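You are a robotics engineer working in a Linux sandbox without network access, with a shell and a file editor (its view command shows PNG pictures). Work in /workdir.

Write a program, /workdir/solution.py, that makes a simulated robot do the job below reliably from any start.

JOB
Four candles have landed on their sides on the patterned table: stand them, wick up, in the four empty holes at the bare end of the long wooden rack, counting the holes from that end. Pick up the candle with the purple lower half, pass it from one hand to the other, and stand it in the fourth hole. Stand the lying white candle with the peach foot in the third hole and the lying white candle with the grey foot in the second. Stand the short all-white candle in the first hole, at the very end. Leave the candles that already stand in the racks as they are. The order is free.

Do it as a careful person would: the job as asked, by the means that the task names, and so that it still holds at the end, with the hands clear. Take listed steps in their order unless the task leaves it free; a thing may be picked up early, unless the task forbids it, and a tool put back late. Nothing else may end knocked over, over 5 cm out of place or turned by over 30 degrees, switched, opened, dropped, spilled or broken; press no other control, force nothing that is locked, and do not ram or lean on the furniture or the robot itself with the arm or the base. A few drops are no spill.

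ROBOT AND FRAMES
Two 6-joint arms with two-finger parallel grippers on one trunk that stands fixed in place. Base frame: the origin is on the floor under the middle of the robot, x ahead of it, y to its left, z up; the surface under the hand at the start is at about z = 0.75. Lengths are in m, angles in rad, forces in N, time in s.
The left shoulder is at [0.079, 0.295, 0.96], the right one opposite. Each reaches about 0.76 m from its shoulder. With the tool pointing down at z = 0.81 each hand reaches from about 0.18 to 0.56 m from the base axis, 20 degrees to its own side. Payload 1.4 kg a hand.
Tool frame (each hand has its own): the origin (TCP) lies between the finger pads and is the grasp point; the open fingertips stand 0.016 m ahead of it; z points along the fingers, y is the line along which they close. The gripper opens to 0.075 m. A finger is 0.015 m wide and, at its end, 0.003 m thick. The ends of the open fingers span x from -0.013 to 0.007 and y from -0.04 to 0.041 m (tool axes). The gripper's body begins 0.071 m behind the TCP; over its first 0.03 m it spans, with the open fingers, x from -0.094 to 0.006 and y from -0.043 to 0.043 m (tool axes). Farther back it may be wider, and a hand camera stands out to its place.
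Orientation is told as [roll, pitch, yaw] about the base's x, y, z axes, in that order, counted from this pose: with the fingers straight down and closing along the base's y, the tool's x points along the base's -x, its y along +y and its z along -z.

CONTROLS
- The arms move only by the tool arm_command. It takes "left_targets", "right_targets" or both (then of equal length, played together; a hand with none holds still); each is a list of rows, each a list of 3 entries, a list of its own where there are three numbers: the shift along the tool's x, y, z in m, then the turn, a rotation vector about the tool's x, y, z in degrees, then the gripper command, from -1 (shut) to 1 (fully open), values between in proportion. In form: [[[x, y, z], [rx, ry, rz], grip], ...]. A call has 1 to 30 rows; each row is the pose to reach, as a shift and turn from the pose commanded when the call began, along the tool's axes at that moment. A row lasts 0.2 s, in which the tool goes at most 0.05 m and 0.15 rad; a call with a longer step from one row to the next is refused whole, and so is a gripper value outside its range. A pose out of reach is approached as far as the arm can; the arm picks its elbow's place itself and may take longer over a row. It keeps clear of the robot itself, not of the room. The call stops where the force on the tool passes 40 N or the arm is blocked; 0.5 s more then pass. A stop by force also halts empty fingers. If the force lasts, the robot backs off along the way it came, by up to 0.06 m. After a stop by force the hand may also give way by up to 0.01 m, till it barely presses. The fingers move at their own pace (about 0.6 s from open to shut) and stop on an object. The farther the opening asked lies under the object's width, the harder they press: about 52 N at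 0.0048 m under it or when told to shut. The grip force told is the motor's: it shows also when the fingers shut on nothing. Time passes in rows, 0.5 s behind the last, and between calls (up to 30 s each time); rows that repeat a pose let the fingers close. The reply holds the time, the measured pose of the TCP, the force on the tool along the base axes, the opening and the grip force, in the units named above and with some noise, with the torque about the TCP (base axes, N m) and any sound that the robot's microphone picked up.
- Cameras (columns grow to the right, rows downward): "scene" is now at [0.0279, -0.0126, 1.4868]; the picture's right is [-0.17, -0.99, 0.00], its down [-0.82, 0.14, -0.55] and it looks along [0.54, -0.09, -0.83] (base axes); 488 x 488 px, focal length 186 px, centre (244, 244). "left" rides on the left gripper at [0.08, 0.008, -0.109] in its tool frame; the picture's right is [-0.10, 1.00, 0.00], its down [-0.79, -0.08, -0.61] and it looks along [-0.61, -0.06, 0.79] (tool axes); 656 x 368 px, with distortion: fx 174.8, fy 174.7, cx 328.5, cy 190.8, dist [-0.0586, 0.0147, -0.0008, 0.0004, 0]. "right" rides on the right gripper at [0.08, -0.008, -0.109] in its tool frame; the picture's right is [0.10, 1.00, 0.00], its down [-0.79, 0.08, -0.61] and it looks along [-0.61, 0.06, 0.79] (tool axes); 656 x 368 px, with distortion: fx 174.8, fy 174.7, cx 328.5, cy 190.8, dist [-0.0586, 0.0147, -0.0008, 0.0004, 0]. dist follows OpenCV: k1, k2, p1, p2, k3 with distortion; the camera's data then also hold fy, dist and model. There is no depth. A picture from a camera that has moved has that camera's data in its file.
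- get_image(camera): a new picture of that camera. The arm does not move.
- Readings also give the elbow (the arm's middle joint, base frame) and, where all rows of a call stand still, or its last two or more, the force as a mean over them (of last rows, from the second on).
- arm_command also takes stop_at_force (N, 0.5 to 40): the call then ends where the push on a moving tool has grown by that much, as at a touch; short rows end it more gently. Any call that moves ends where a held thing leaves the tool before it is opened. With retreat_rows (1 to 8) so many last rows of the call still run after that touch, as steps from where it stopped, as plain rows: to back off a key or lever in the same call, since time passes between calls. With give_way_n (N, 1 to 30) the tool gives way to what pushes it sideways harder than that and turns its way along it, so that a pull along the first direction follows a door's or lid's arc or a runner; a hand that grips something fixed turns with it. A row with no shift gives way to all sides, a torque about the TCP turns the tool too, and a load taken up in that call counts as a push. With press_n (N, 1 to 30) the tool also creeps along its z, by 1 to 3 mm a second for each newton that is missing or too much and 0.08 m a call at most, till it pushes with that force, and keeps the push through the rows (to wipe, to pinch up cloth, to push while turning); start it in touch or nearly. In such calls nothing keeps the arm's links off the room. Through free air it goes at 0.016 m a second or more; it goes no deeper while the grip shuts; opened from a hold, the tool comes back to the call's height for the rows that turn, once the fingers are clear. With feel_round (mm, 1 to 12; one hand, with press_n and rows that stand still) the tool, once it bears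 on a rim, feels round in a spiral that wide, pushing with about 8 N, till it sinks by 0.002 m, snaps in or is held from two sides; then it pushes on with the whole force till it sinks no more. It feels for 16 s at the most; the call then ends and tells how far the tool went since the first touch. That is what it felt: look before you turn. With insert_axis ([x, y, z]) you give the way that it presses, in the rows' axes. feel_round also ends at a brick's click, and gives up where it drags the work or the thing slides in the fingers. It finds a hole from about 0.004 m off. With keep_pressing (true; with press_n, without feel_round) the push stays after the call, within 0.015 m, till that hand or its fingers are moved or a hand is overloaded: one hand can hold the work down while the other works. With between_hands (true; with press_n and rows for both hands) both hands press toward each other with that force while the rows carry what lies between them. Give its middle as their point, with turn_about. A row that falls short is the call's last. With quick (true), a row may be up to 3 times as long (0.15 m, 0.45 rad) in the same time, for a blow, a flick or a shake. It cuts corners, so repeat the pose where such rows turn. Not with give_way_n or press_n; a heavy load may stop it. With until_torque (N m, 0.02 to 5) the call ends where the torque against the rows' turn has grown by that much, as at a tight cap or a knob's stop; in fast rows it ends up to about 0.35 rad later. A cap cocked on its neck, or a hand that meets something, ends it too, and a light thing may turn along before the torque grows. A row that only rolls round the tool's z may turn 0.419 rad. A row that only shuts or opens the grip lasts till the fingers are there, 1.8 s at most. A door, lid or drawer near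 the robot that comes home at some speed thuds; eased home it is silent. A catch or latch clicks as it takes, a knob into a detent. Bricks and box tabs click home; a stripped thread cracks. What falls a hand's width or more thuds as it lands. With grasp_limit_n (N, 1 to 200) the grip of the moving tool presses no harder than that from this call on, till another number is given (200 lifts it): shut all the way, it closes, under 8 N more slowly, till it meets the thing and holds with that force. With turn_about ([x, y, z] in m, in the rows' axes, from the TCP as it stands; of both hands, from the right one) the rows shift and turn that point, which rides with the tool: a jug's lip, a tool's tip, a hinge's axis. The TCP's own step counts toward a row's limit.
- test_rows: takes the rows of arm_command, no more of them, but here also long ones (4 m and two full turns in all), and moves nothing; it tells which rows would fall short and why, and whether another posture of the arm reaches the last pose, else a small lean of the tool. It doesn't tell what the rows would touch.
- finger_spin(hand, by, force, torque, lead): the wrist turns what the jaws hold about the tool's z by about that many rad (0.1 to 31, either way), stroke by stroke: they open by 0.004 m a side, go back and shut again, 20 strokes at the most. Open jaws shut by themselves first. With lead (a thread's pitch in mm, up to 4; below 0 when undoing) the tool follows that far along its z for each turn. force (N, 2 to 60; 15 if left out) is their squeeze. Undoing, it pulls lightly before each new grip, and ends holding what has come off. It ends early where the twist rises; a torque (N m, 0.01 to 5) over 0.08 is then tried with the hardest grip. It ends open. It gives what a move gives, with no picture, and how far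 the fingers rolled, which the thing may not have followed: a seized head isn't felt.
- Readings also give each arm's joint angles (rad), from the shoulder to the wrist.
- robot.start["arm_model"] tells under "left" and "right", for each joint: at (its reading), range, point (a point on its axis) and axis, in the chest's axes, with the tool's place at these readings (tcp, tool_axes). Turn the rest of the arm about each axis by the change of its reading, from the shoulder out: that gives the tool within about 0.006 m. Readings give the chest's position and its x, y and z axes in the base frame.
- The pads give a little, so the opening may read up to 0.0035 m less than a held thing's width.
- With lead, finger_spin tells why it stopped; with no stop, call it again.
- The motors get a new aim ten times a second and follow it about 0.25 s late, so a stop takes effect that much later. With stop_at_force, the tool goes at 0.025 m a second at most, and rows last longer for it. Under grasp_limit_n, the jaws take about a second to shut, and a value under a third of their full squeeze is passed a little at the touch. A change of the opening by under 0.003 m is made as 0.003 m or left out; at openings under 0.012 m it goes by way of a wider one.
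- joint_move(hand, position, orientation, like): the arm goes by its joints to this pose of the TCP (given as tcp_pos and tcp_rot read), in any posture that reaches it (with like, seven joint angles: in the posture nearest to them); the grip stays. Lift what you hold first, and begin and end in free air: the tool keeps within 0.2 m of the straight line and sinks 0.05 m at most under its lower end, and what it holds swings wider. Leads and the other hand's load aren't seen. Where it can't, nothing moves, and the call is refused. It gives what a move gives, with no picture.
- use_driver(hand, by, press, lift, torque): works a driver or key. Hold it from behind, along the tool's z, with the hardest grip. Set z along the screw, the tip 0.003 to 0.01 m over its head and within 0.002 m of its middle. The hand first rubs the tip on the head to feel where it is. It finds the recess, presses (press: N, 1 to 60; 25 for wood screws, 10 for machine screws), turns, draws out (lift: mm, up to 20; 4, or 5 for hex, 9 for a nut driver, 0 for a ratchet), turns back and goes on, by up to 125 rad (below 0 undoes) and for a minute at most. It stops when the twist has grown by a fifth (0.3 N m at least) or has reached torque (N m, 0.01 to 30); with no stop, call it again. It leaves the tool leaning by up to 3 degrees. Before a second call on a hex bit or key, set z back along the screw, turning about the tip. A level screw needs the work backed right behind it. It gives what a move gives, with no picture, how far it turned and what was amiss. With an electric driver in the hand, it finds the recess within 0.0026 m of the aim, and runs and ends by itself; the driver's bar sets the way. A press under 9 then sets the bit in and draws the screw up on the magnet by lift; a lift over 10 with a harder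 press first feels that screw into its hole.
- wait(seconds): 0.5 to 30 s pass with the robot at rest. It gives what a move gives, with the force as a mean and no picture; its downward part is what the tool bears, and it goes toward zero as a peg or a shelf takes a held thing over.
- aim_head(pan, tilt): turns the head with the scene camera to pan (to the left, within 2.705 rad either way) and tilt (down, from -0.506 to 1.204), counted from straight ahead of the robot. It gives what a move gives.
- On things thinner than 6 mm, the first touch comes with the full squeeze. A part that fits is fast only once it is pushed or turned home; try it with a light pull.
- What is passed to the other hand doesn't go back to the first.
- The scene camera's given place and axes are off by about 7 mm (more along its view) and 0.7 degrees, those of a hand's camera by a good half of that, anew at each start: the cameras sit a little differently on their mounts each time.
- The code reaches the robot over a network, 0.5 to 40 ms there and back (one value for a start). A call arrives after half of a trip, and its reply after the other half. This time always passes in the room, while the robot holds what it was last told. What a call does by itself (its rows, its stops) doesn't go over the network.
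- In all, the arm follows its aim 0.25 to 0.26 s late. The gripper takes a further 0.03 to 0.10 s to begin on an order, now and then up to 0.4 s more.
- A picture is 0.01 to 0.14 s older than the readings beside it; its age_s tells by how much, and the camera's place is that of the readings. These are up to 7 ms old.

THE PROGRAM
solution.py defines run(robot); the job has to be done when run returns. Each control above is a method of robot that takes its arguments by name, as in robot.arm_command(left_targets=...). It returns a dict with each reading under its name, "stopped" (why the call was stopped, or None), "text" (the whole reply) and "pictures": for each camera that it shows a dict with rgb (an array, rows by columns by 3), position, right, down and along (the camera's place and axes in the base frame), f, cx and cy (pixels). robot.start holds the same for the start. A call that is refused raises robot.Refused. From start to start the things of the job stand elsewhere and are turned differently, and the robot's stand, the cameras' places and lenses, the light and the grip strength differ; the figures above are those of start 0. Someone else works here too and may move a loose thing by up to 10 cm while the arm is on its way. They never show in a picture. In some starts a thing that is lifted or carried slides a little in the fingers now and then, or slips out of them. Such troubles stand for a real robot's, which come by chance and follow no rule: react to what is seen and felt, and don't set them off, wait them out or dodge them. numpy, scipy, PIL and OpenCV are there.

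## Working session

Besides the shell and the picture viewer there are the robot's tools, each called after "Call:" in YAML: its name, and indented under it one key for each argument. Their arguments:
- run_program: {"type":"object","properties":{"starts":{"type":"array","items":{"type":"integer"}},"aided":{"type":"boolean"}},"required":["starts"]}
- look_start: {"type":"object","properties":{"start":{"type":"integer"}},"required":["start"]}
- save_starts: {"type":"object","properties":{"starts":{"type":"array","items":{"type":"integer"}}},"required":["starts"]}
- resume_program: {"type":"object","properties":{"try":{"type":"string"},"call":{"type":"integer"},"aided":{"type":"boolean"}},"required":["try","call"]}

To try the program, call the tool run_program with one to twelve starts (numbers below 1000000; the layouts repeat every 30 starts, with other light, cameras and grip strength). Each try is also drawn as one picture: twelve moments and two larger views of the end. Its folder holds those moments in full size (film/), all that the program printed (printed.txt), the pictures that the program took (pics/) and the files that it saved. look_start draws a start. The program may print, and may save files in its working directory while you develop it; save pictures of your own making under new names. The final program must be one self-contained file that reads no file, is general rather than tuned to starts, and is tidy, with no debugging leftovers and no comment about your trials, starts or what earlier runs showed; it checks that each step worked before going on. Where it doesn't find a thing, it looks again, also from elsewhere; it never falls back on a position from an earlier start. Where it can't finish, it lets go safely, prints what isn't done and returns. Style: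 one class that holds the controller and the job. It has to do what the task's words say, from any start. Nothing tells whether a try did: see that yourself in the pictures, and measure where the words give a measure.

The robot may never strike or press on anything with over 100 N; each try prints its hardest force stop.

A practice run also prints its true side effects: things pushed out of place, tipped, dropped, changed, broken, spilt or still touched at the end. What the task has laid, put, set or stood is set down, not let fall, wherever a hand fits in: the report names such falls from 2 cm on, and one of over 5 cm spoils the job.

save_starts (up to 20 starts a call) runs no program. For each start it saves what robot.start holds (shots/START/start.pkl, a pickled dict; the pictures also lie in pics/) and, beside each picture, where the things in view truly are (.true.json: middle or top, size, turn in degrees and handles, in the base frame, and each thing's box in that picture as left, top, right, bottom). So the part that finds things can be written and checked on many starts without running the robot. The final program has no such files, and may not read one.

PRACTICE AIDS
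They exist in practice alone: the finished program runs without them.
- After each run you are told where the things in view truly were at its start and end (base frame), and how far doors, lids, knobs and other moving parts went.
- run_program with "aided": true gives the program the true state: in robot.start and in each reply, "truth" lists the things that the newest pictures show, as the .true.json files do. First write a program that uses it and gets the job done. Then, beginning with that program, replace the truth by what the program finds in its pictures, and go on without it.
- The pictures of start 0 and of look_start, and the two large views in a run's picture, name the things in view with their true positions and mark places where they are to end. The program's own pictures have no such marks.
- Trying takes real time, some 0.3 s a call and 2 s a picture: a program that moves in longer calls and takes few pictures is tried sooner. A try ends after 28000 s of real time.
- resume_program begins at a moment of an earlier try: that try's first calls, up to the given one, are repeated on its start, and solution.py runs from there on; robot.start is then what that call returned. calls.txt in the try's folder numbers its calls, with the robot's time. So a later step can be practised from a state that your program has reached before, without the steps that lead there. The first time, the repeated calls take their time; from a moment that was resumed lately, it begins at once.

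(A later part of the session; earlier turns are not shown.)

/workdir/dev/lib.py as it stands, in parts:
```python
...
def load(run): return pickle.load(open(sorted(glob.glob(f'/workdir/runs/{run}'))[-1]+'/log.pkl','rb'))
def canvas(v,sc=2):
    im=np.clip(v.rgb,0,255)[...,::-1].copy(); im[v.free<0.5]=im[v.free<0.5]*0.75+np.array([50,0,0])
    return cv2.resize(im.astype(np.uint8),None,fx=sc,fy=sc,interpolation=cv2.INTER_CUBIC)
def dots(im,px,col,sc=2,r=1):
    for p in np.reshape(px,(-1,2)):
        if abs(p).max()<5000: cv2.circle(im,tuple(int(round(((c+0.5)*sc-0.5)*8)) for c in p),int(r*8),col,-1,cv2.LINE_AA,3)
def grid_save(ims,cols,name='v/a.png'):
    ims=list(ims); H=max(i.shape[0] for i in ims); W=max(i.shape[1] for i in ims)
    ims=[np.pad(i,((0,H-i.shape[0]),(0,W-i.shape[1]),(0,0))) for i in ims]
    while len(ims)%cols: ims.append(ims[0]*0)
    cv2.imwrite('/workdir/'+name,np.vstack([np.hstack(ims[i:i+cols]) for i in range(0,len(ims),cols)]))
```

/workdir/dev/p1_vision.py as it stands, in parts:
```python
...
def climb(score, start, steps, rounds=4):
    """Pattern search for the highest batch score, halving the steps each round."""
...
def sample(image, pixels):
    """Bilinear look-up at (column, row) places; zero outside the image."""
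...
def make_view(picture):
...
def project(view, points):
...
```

View /workdir/v/a.png

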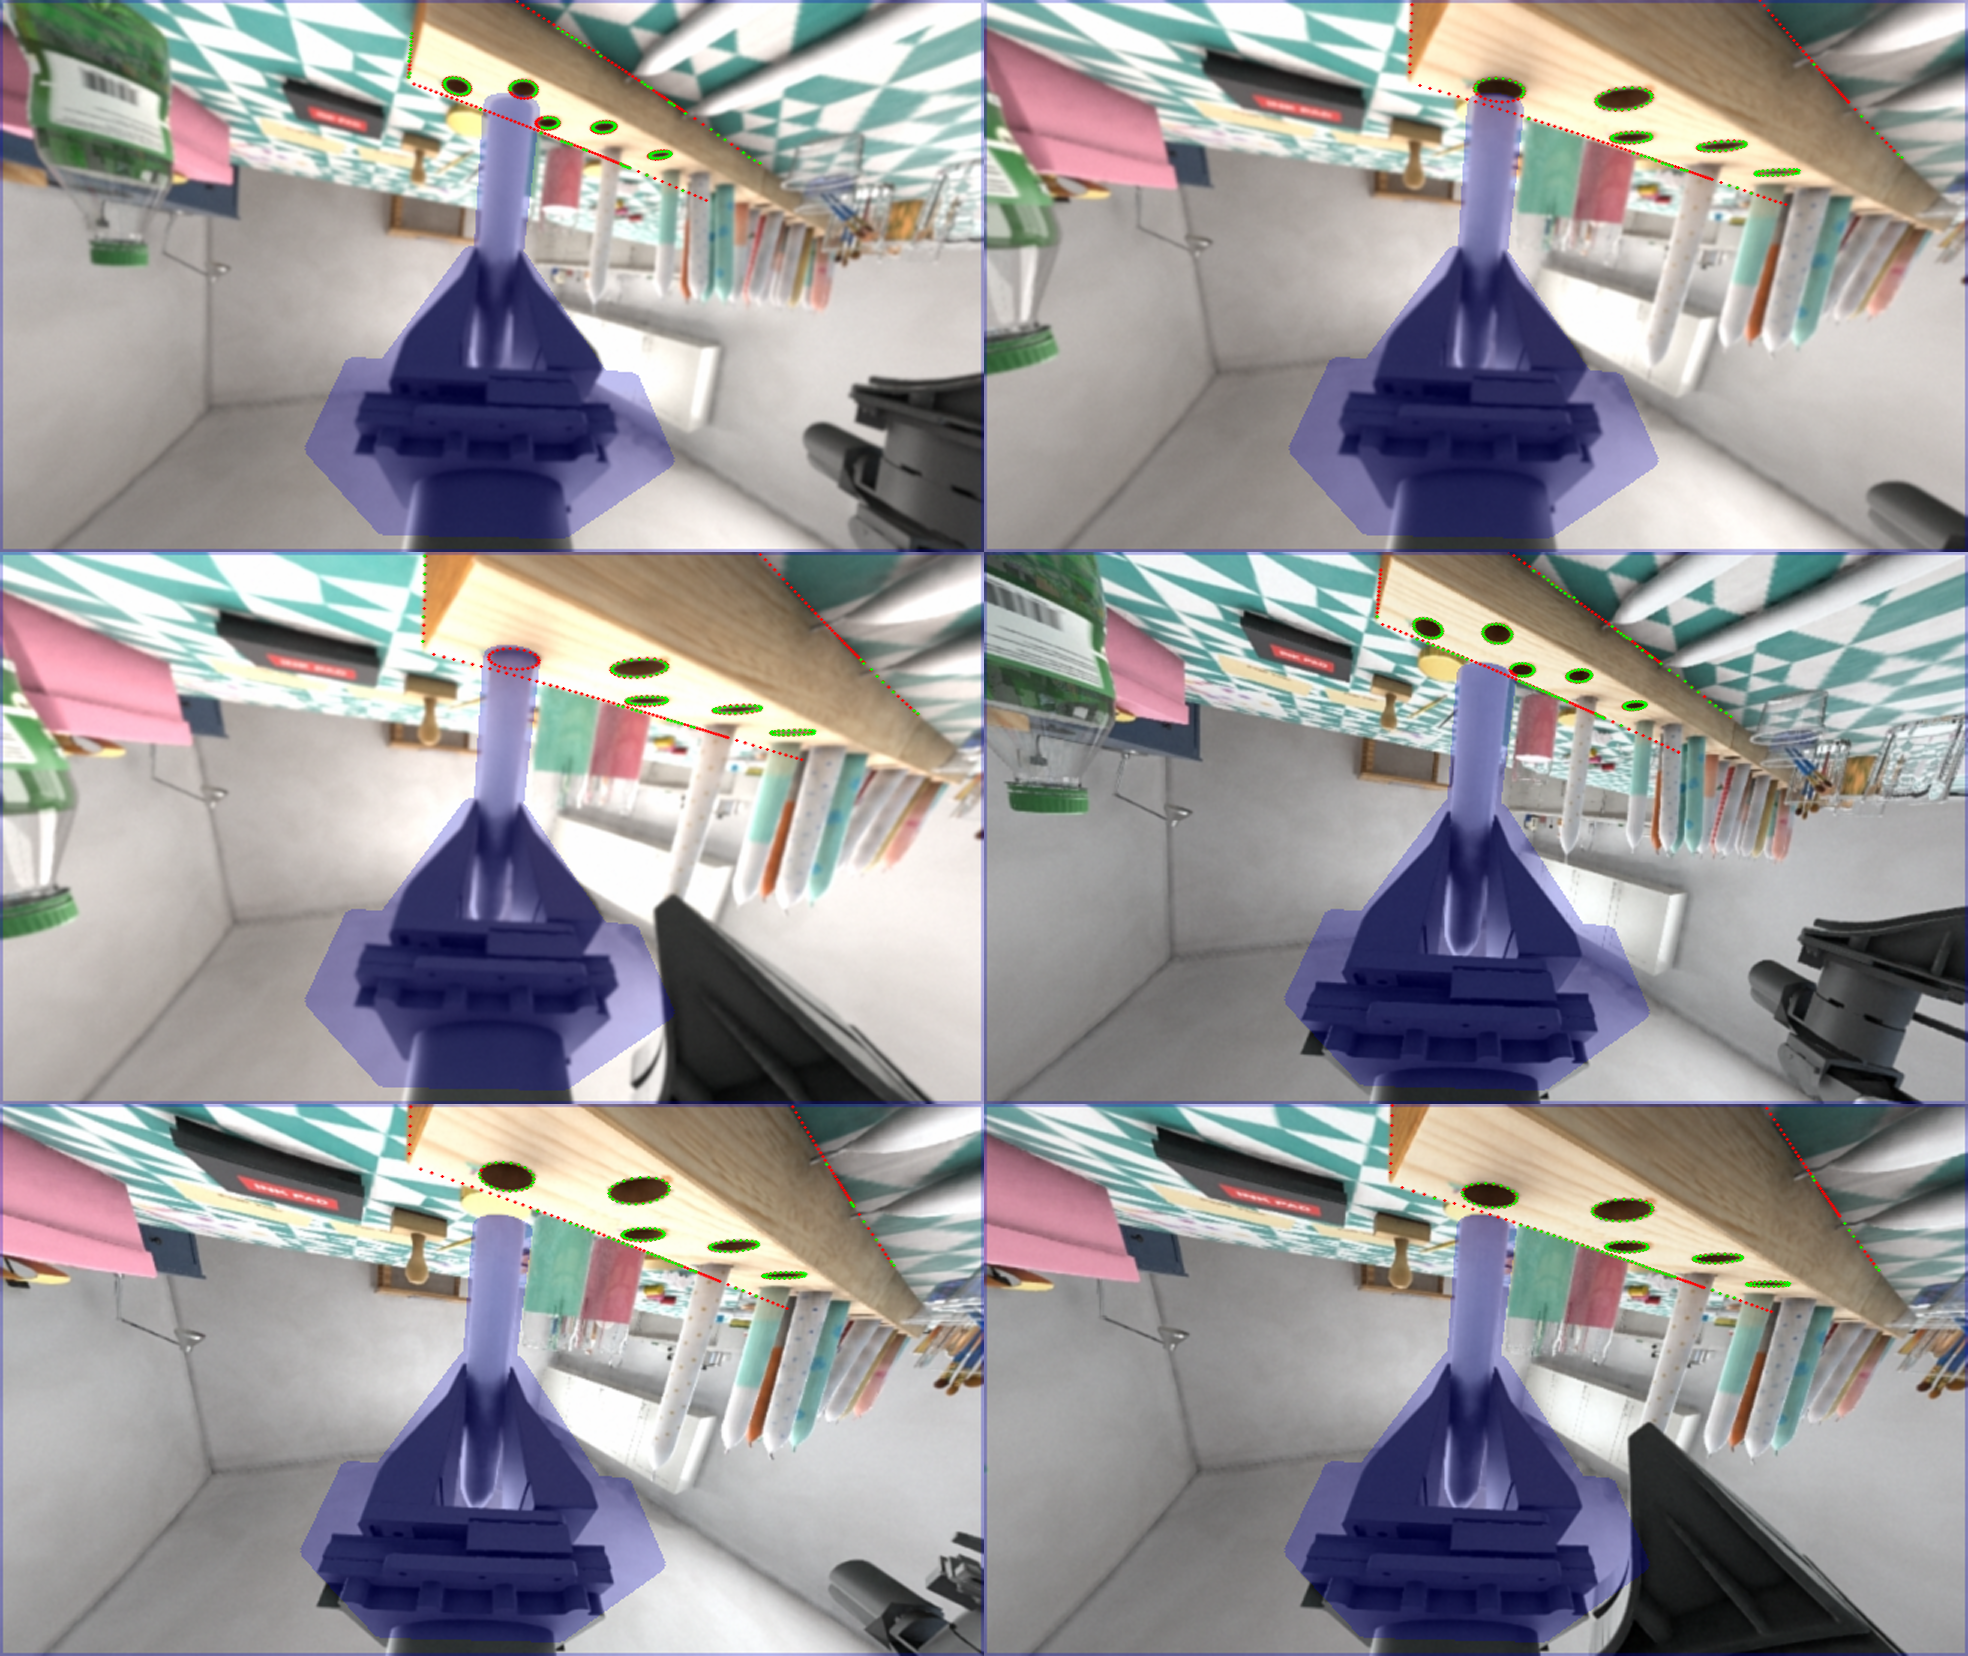

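```bash
cd /workdir; cat > dev/c.py <<'E'
exec(open('/workdir/dev/lib.py').read())
ims=[]
for s,h in [(0,'left'),(7,'right'),(4,'right'),(3,'left')]:
    d=pickle.load(open(f'shots/{s}/start.pkl','rb')); v=make_view(d['pictures'][h])
    p=np.array(d[h+'_tcp_pos']); R=Rotation.from_euler('xyz',d[h+'_tcp_rot']).as_matrix()@FINGERS_DOWN
    v.rgb=(v.rgb/255)**0.6*255
    im=canvas(v,3); t=np.linspace(0,1,12)[:,None]
    for sd in (-1,1):
        a=np.array([0.005,sd*0.0405,0.016]); b=np.array([0.006,sd*0.0625,-0.06]); dots(im,project(v,p+(a+t*(b-a))@R.T),(0,0,255),3)
        a=np.array([0.005,sd*0.0375,0.016]); b=np.array([0.006,sd*0.0375,-0.06]); dots(im,project(v,p+(a+t*(b-a))@R.T),(0,255,255),3)
        a=np.array([-0.007,sd*0.0375,0.016]); b=np.array([-0.05,sd*0.0375,-0.028]); dots(im,project(v,p+(a+t*(b-a))@R.T),(0,255,0),3)
    ims.append(im[150*3:300*3,180*3:480*3])
grid_save(ims,2)
E
python dev/c.py
```

```text
(no output)
```

View /workdir/v/a.png

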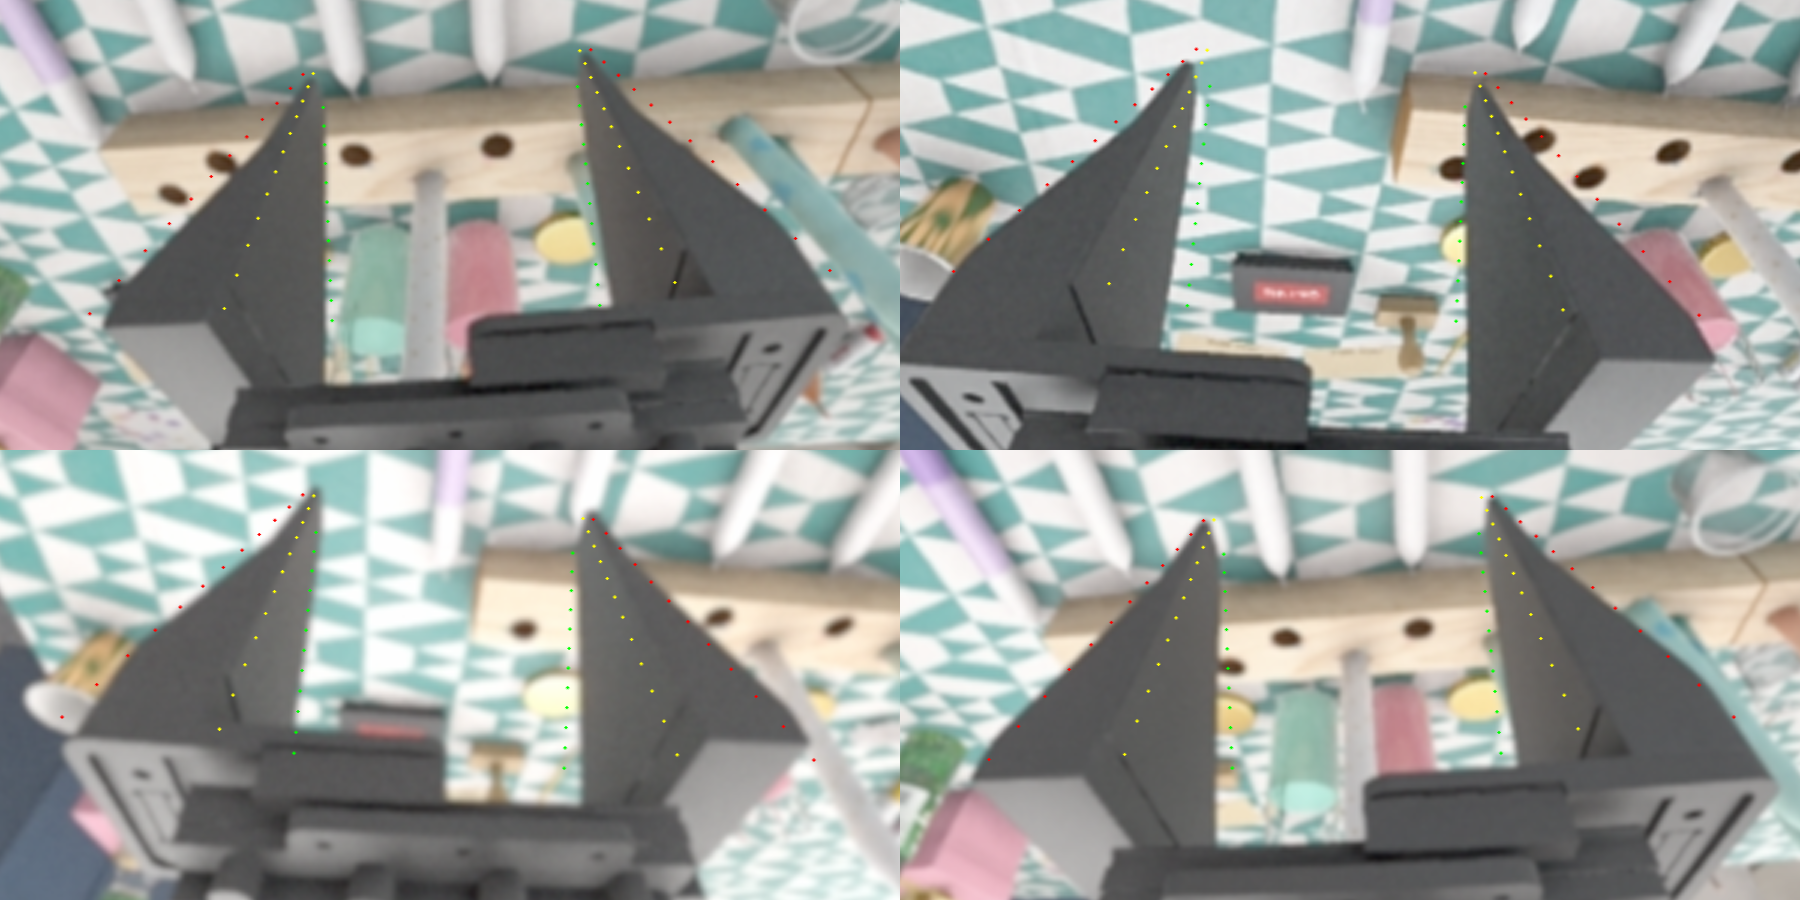

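```bash
cd /workdir; cat > dev/c.py <<'E'
exec(open('/workdir/dev/lib.py').read())
V=[]
for s in range(20):
  for h in ['left','right']:
    d=pickle.load(open(f'shots/{s}/start.pkl','rb')); v=make_view(d['pictures'][h])
    p=np.array(d[h+'_tcp_pos']); R=Rotation.from_euler('xyz',d[h+'_tcp_rot']).as_matrix()@FINGERS_DOWN
    v.p,v.R=R.T@(v.p-p),R.T@v.R; v.l=np.log(v.rgb.max(2)+10); V.append(v)
z=np.arange(0.014,-0.035,-0.004)
outer=np.c_[z*0+0.005,0.003+(0.016-z)*0.25,z]; t=np.linspace(0,0.8,9)[:,None]
inner=np.array([-0.007,0.001,0.016])+t*np.array([-0.043,0,-0.044])
P=np.vstack([outer,inner]); N=np.zeros_like(P); N[:len(z),1]=1; N[len(z):,1]=-1
def both(P,w): return np.concatenate([(P+[0,w,0])*[1,s,1] for s in (-1,1)],-2)
def con(v,Q,N):
    return np.tanh(2*(sample(v.l,project(v,Q+0.0012*N))-sample(v.l,project(v,Q-0.0012*N))))
G=np.array(list(itertools.product(np.arange(-0.012,0.0121,0.0015),repeat=3)))
for it in range(5):
    S=[];SC=[]
    for v in V:
        f=lambda x:con(v,both(P,0.0375)+x[:,None],both(N,0)).mean(1)
        b,val=climb(f,G[np.argmax(f(G))],[0.001]*3,3); S.append(b); SC.append(val)
    S=np.array(S); print(S.mean(0)*1000,S.std(0)*1000,np.mean(SC),min(SC)); S0=S-S.mean(0)
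    o=np.arange(-0.004,0.004,0.0001)
    tot=sum(con(v,both(P+o[:,None,None]*[0,1,0],0.0375)+s,both(N,0)) for v,s in zip(V,S0)); tot=tot[:,:len(P)]+tot[:,len(P):]
    P[:,1]+=o[tot.argmax(0)]
print((P*1000).round(1).T); print(S[9]*1000,S[15]*1000)
E
python dev/c.py
```

```text
[ 0.512  0.506 -2.306] [3.067 2.49  3.917] 0.730525852739811 0.5203961133956909
[ 0.275  0.444 -1.088] [3.252 2.449 4.043] 0.8474440976977349 0.5989419221878052
[ 0.1    0.456 -0.594] [3.235 2.459 3.924] 0.8462784200906753 0.5967444777488708
[ 0.125  0.444 -0.619] [3.228 2.452 3.929] 0.8463631197810173 0.5953916311264038
[ 0.125  0.444 -0.619] [3.228 2.452 3.929] 0.8463631197810173 0.5953916311264038
[[  5.    5.    5.    5.    5.    5.    5.    5.    5.    5.    5.    5.    5.   -7.  -11.3 -15.6 -19.9 -24.2 -28.5 -32.8 -37.1 -41.4]
 [  3.8   4.2   5.    5.7   6.4   7.2   8.    9.4  11.1  12.9  14.4  16.1  17.8   0.9   1.1   1.1   1.3   1.6   1.9   2.3   2.6   2.9]
 [ 14.   10.    6.    2.   -2.   -6.  -10.  -14.  -18.  -22.  -26.  -30.  -34.   16.   11.6   7.2   2.8  -1.6  -6.  -10.4 -14.8 -19.2]]
[-0.    2.    2.25] [ 0.5 -1.5 -9. ]
```

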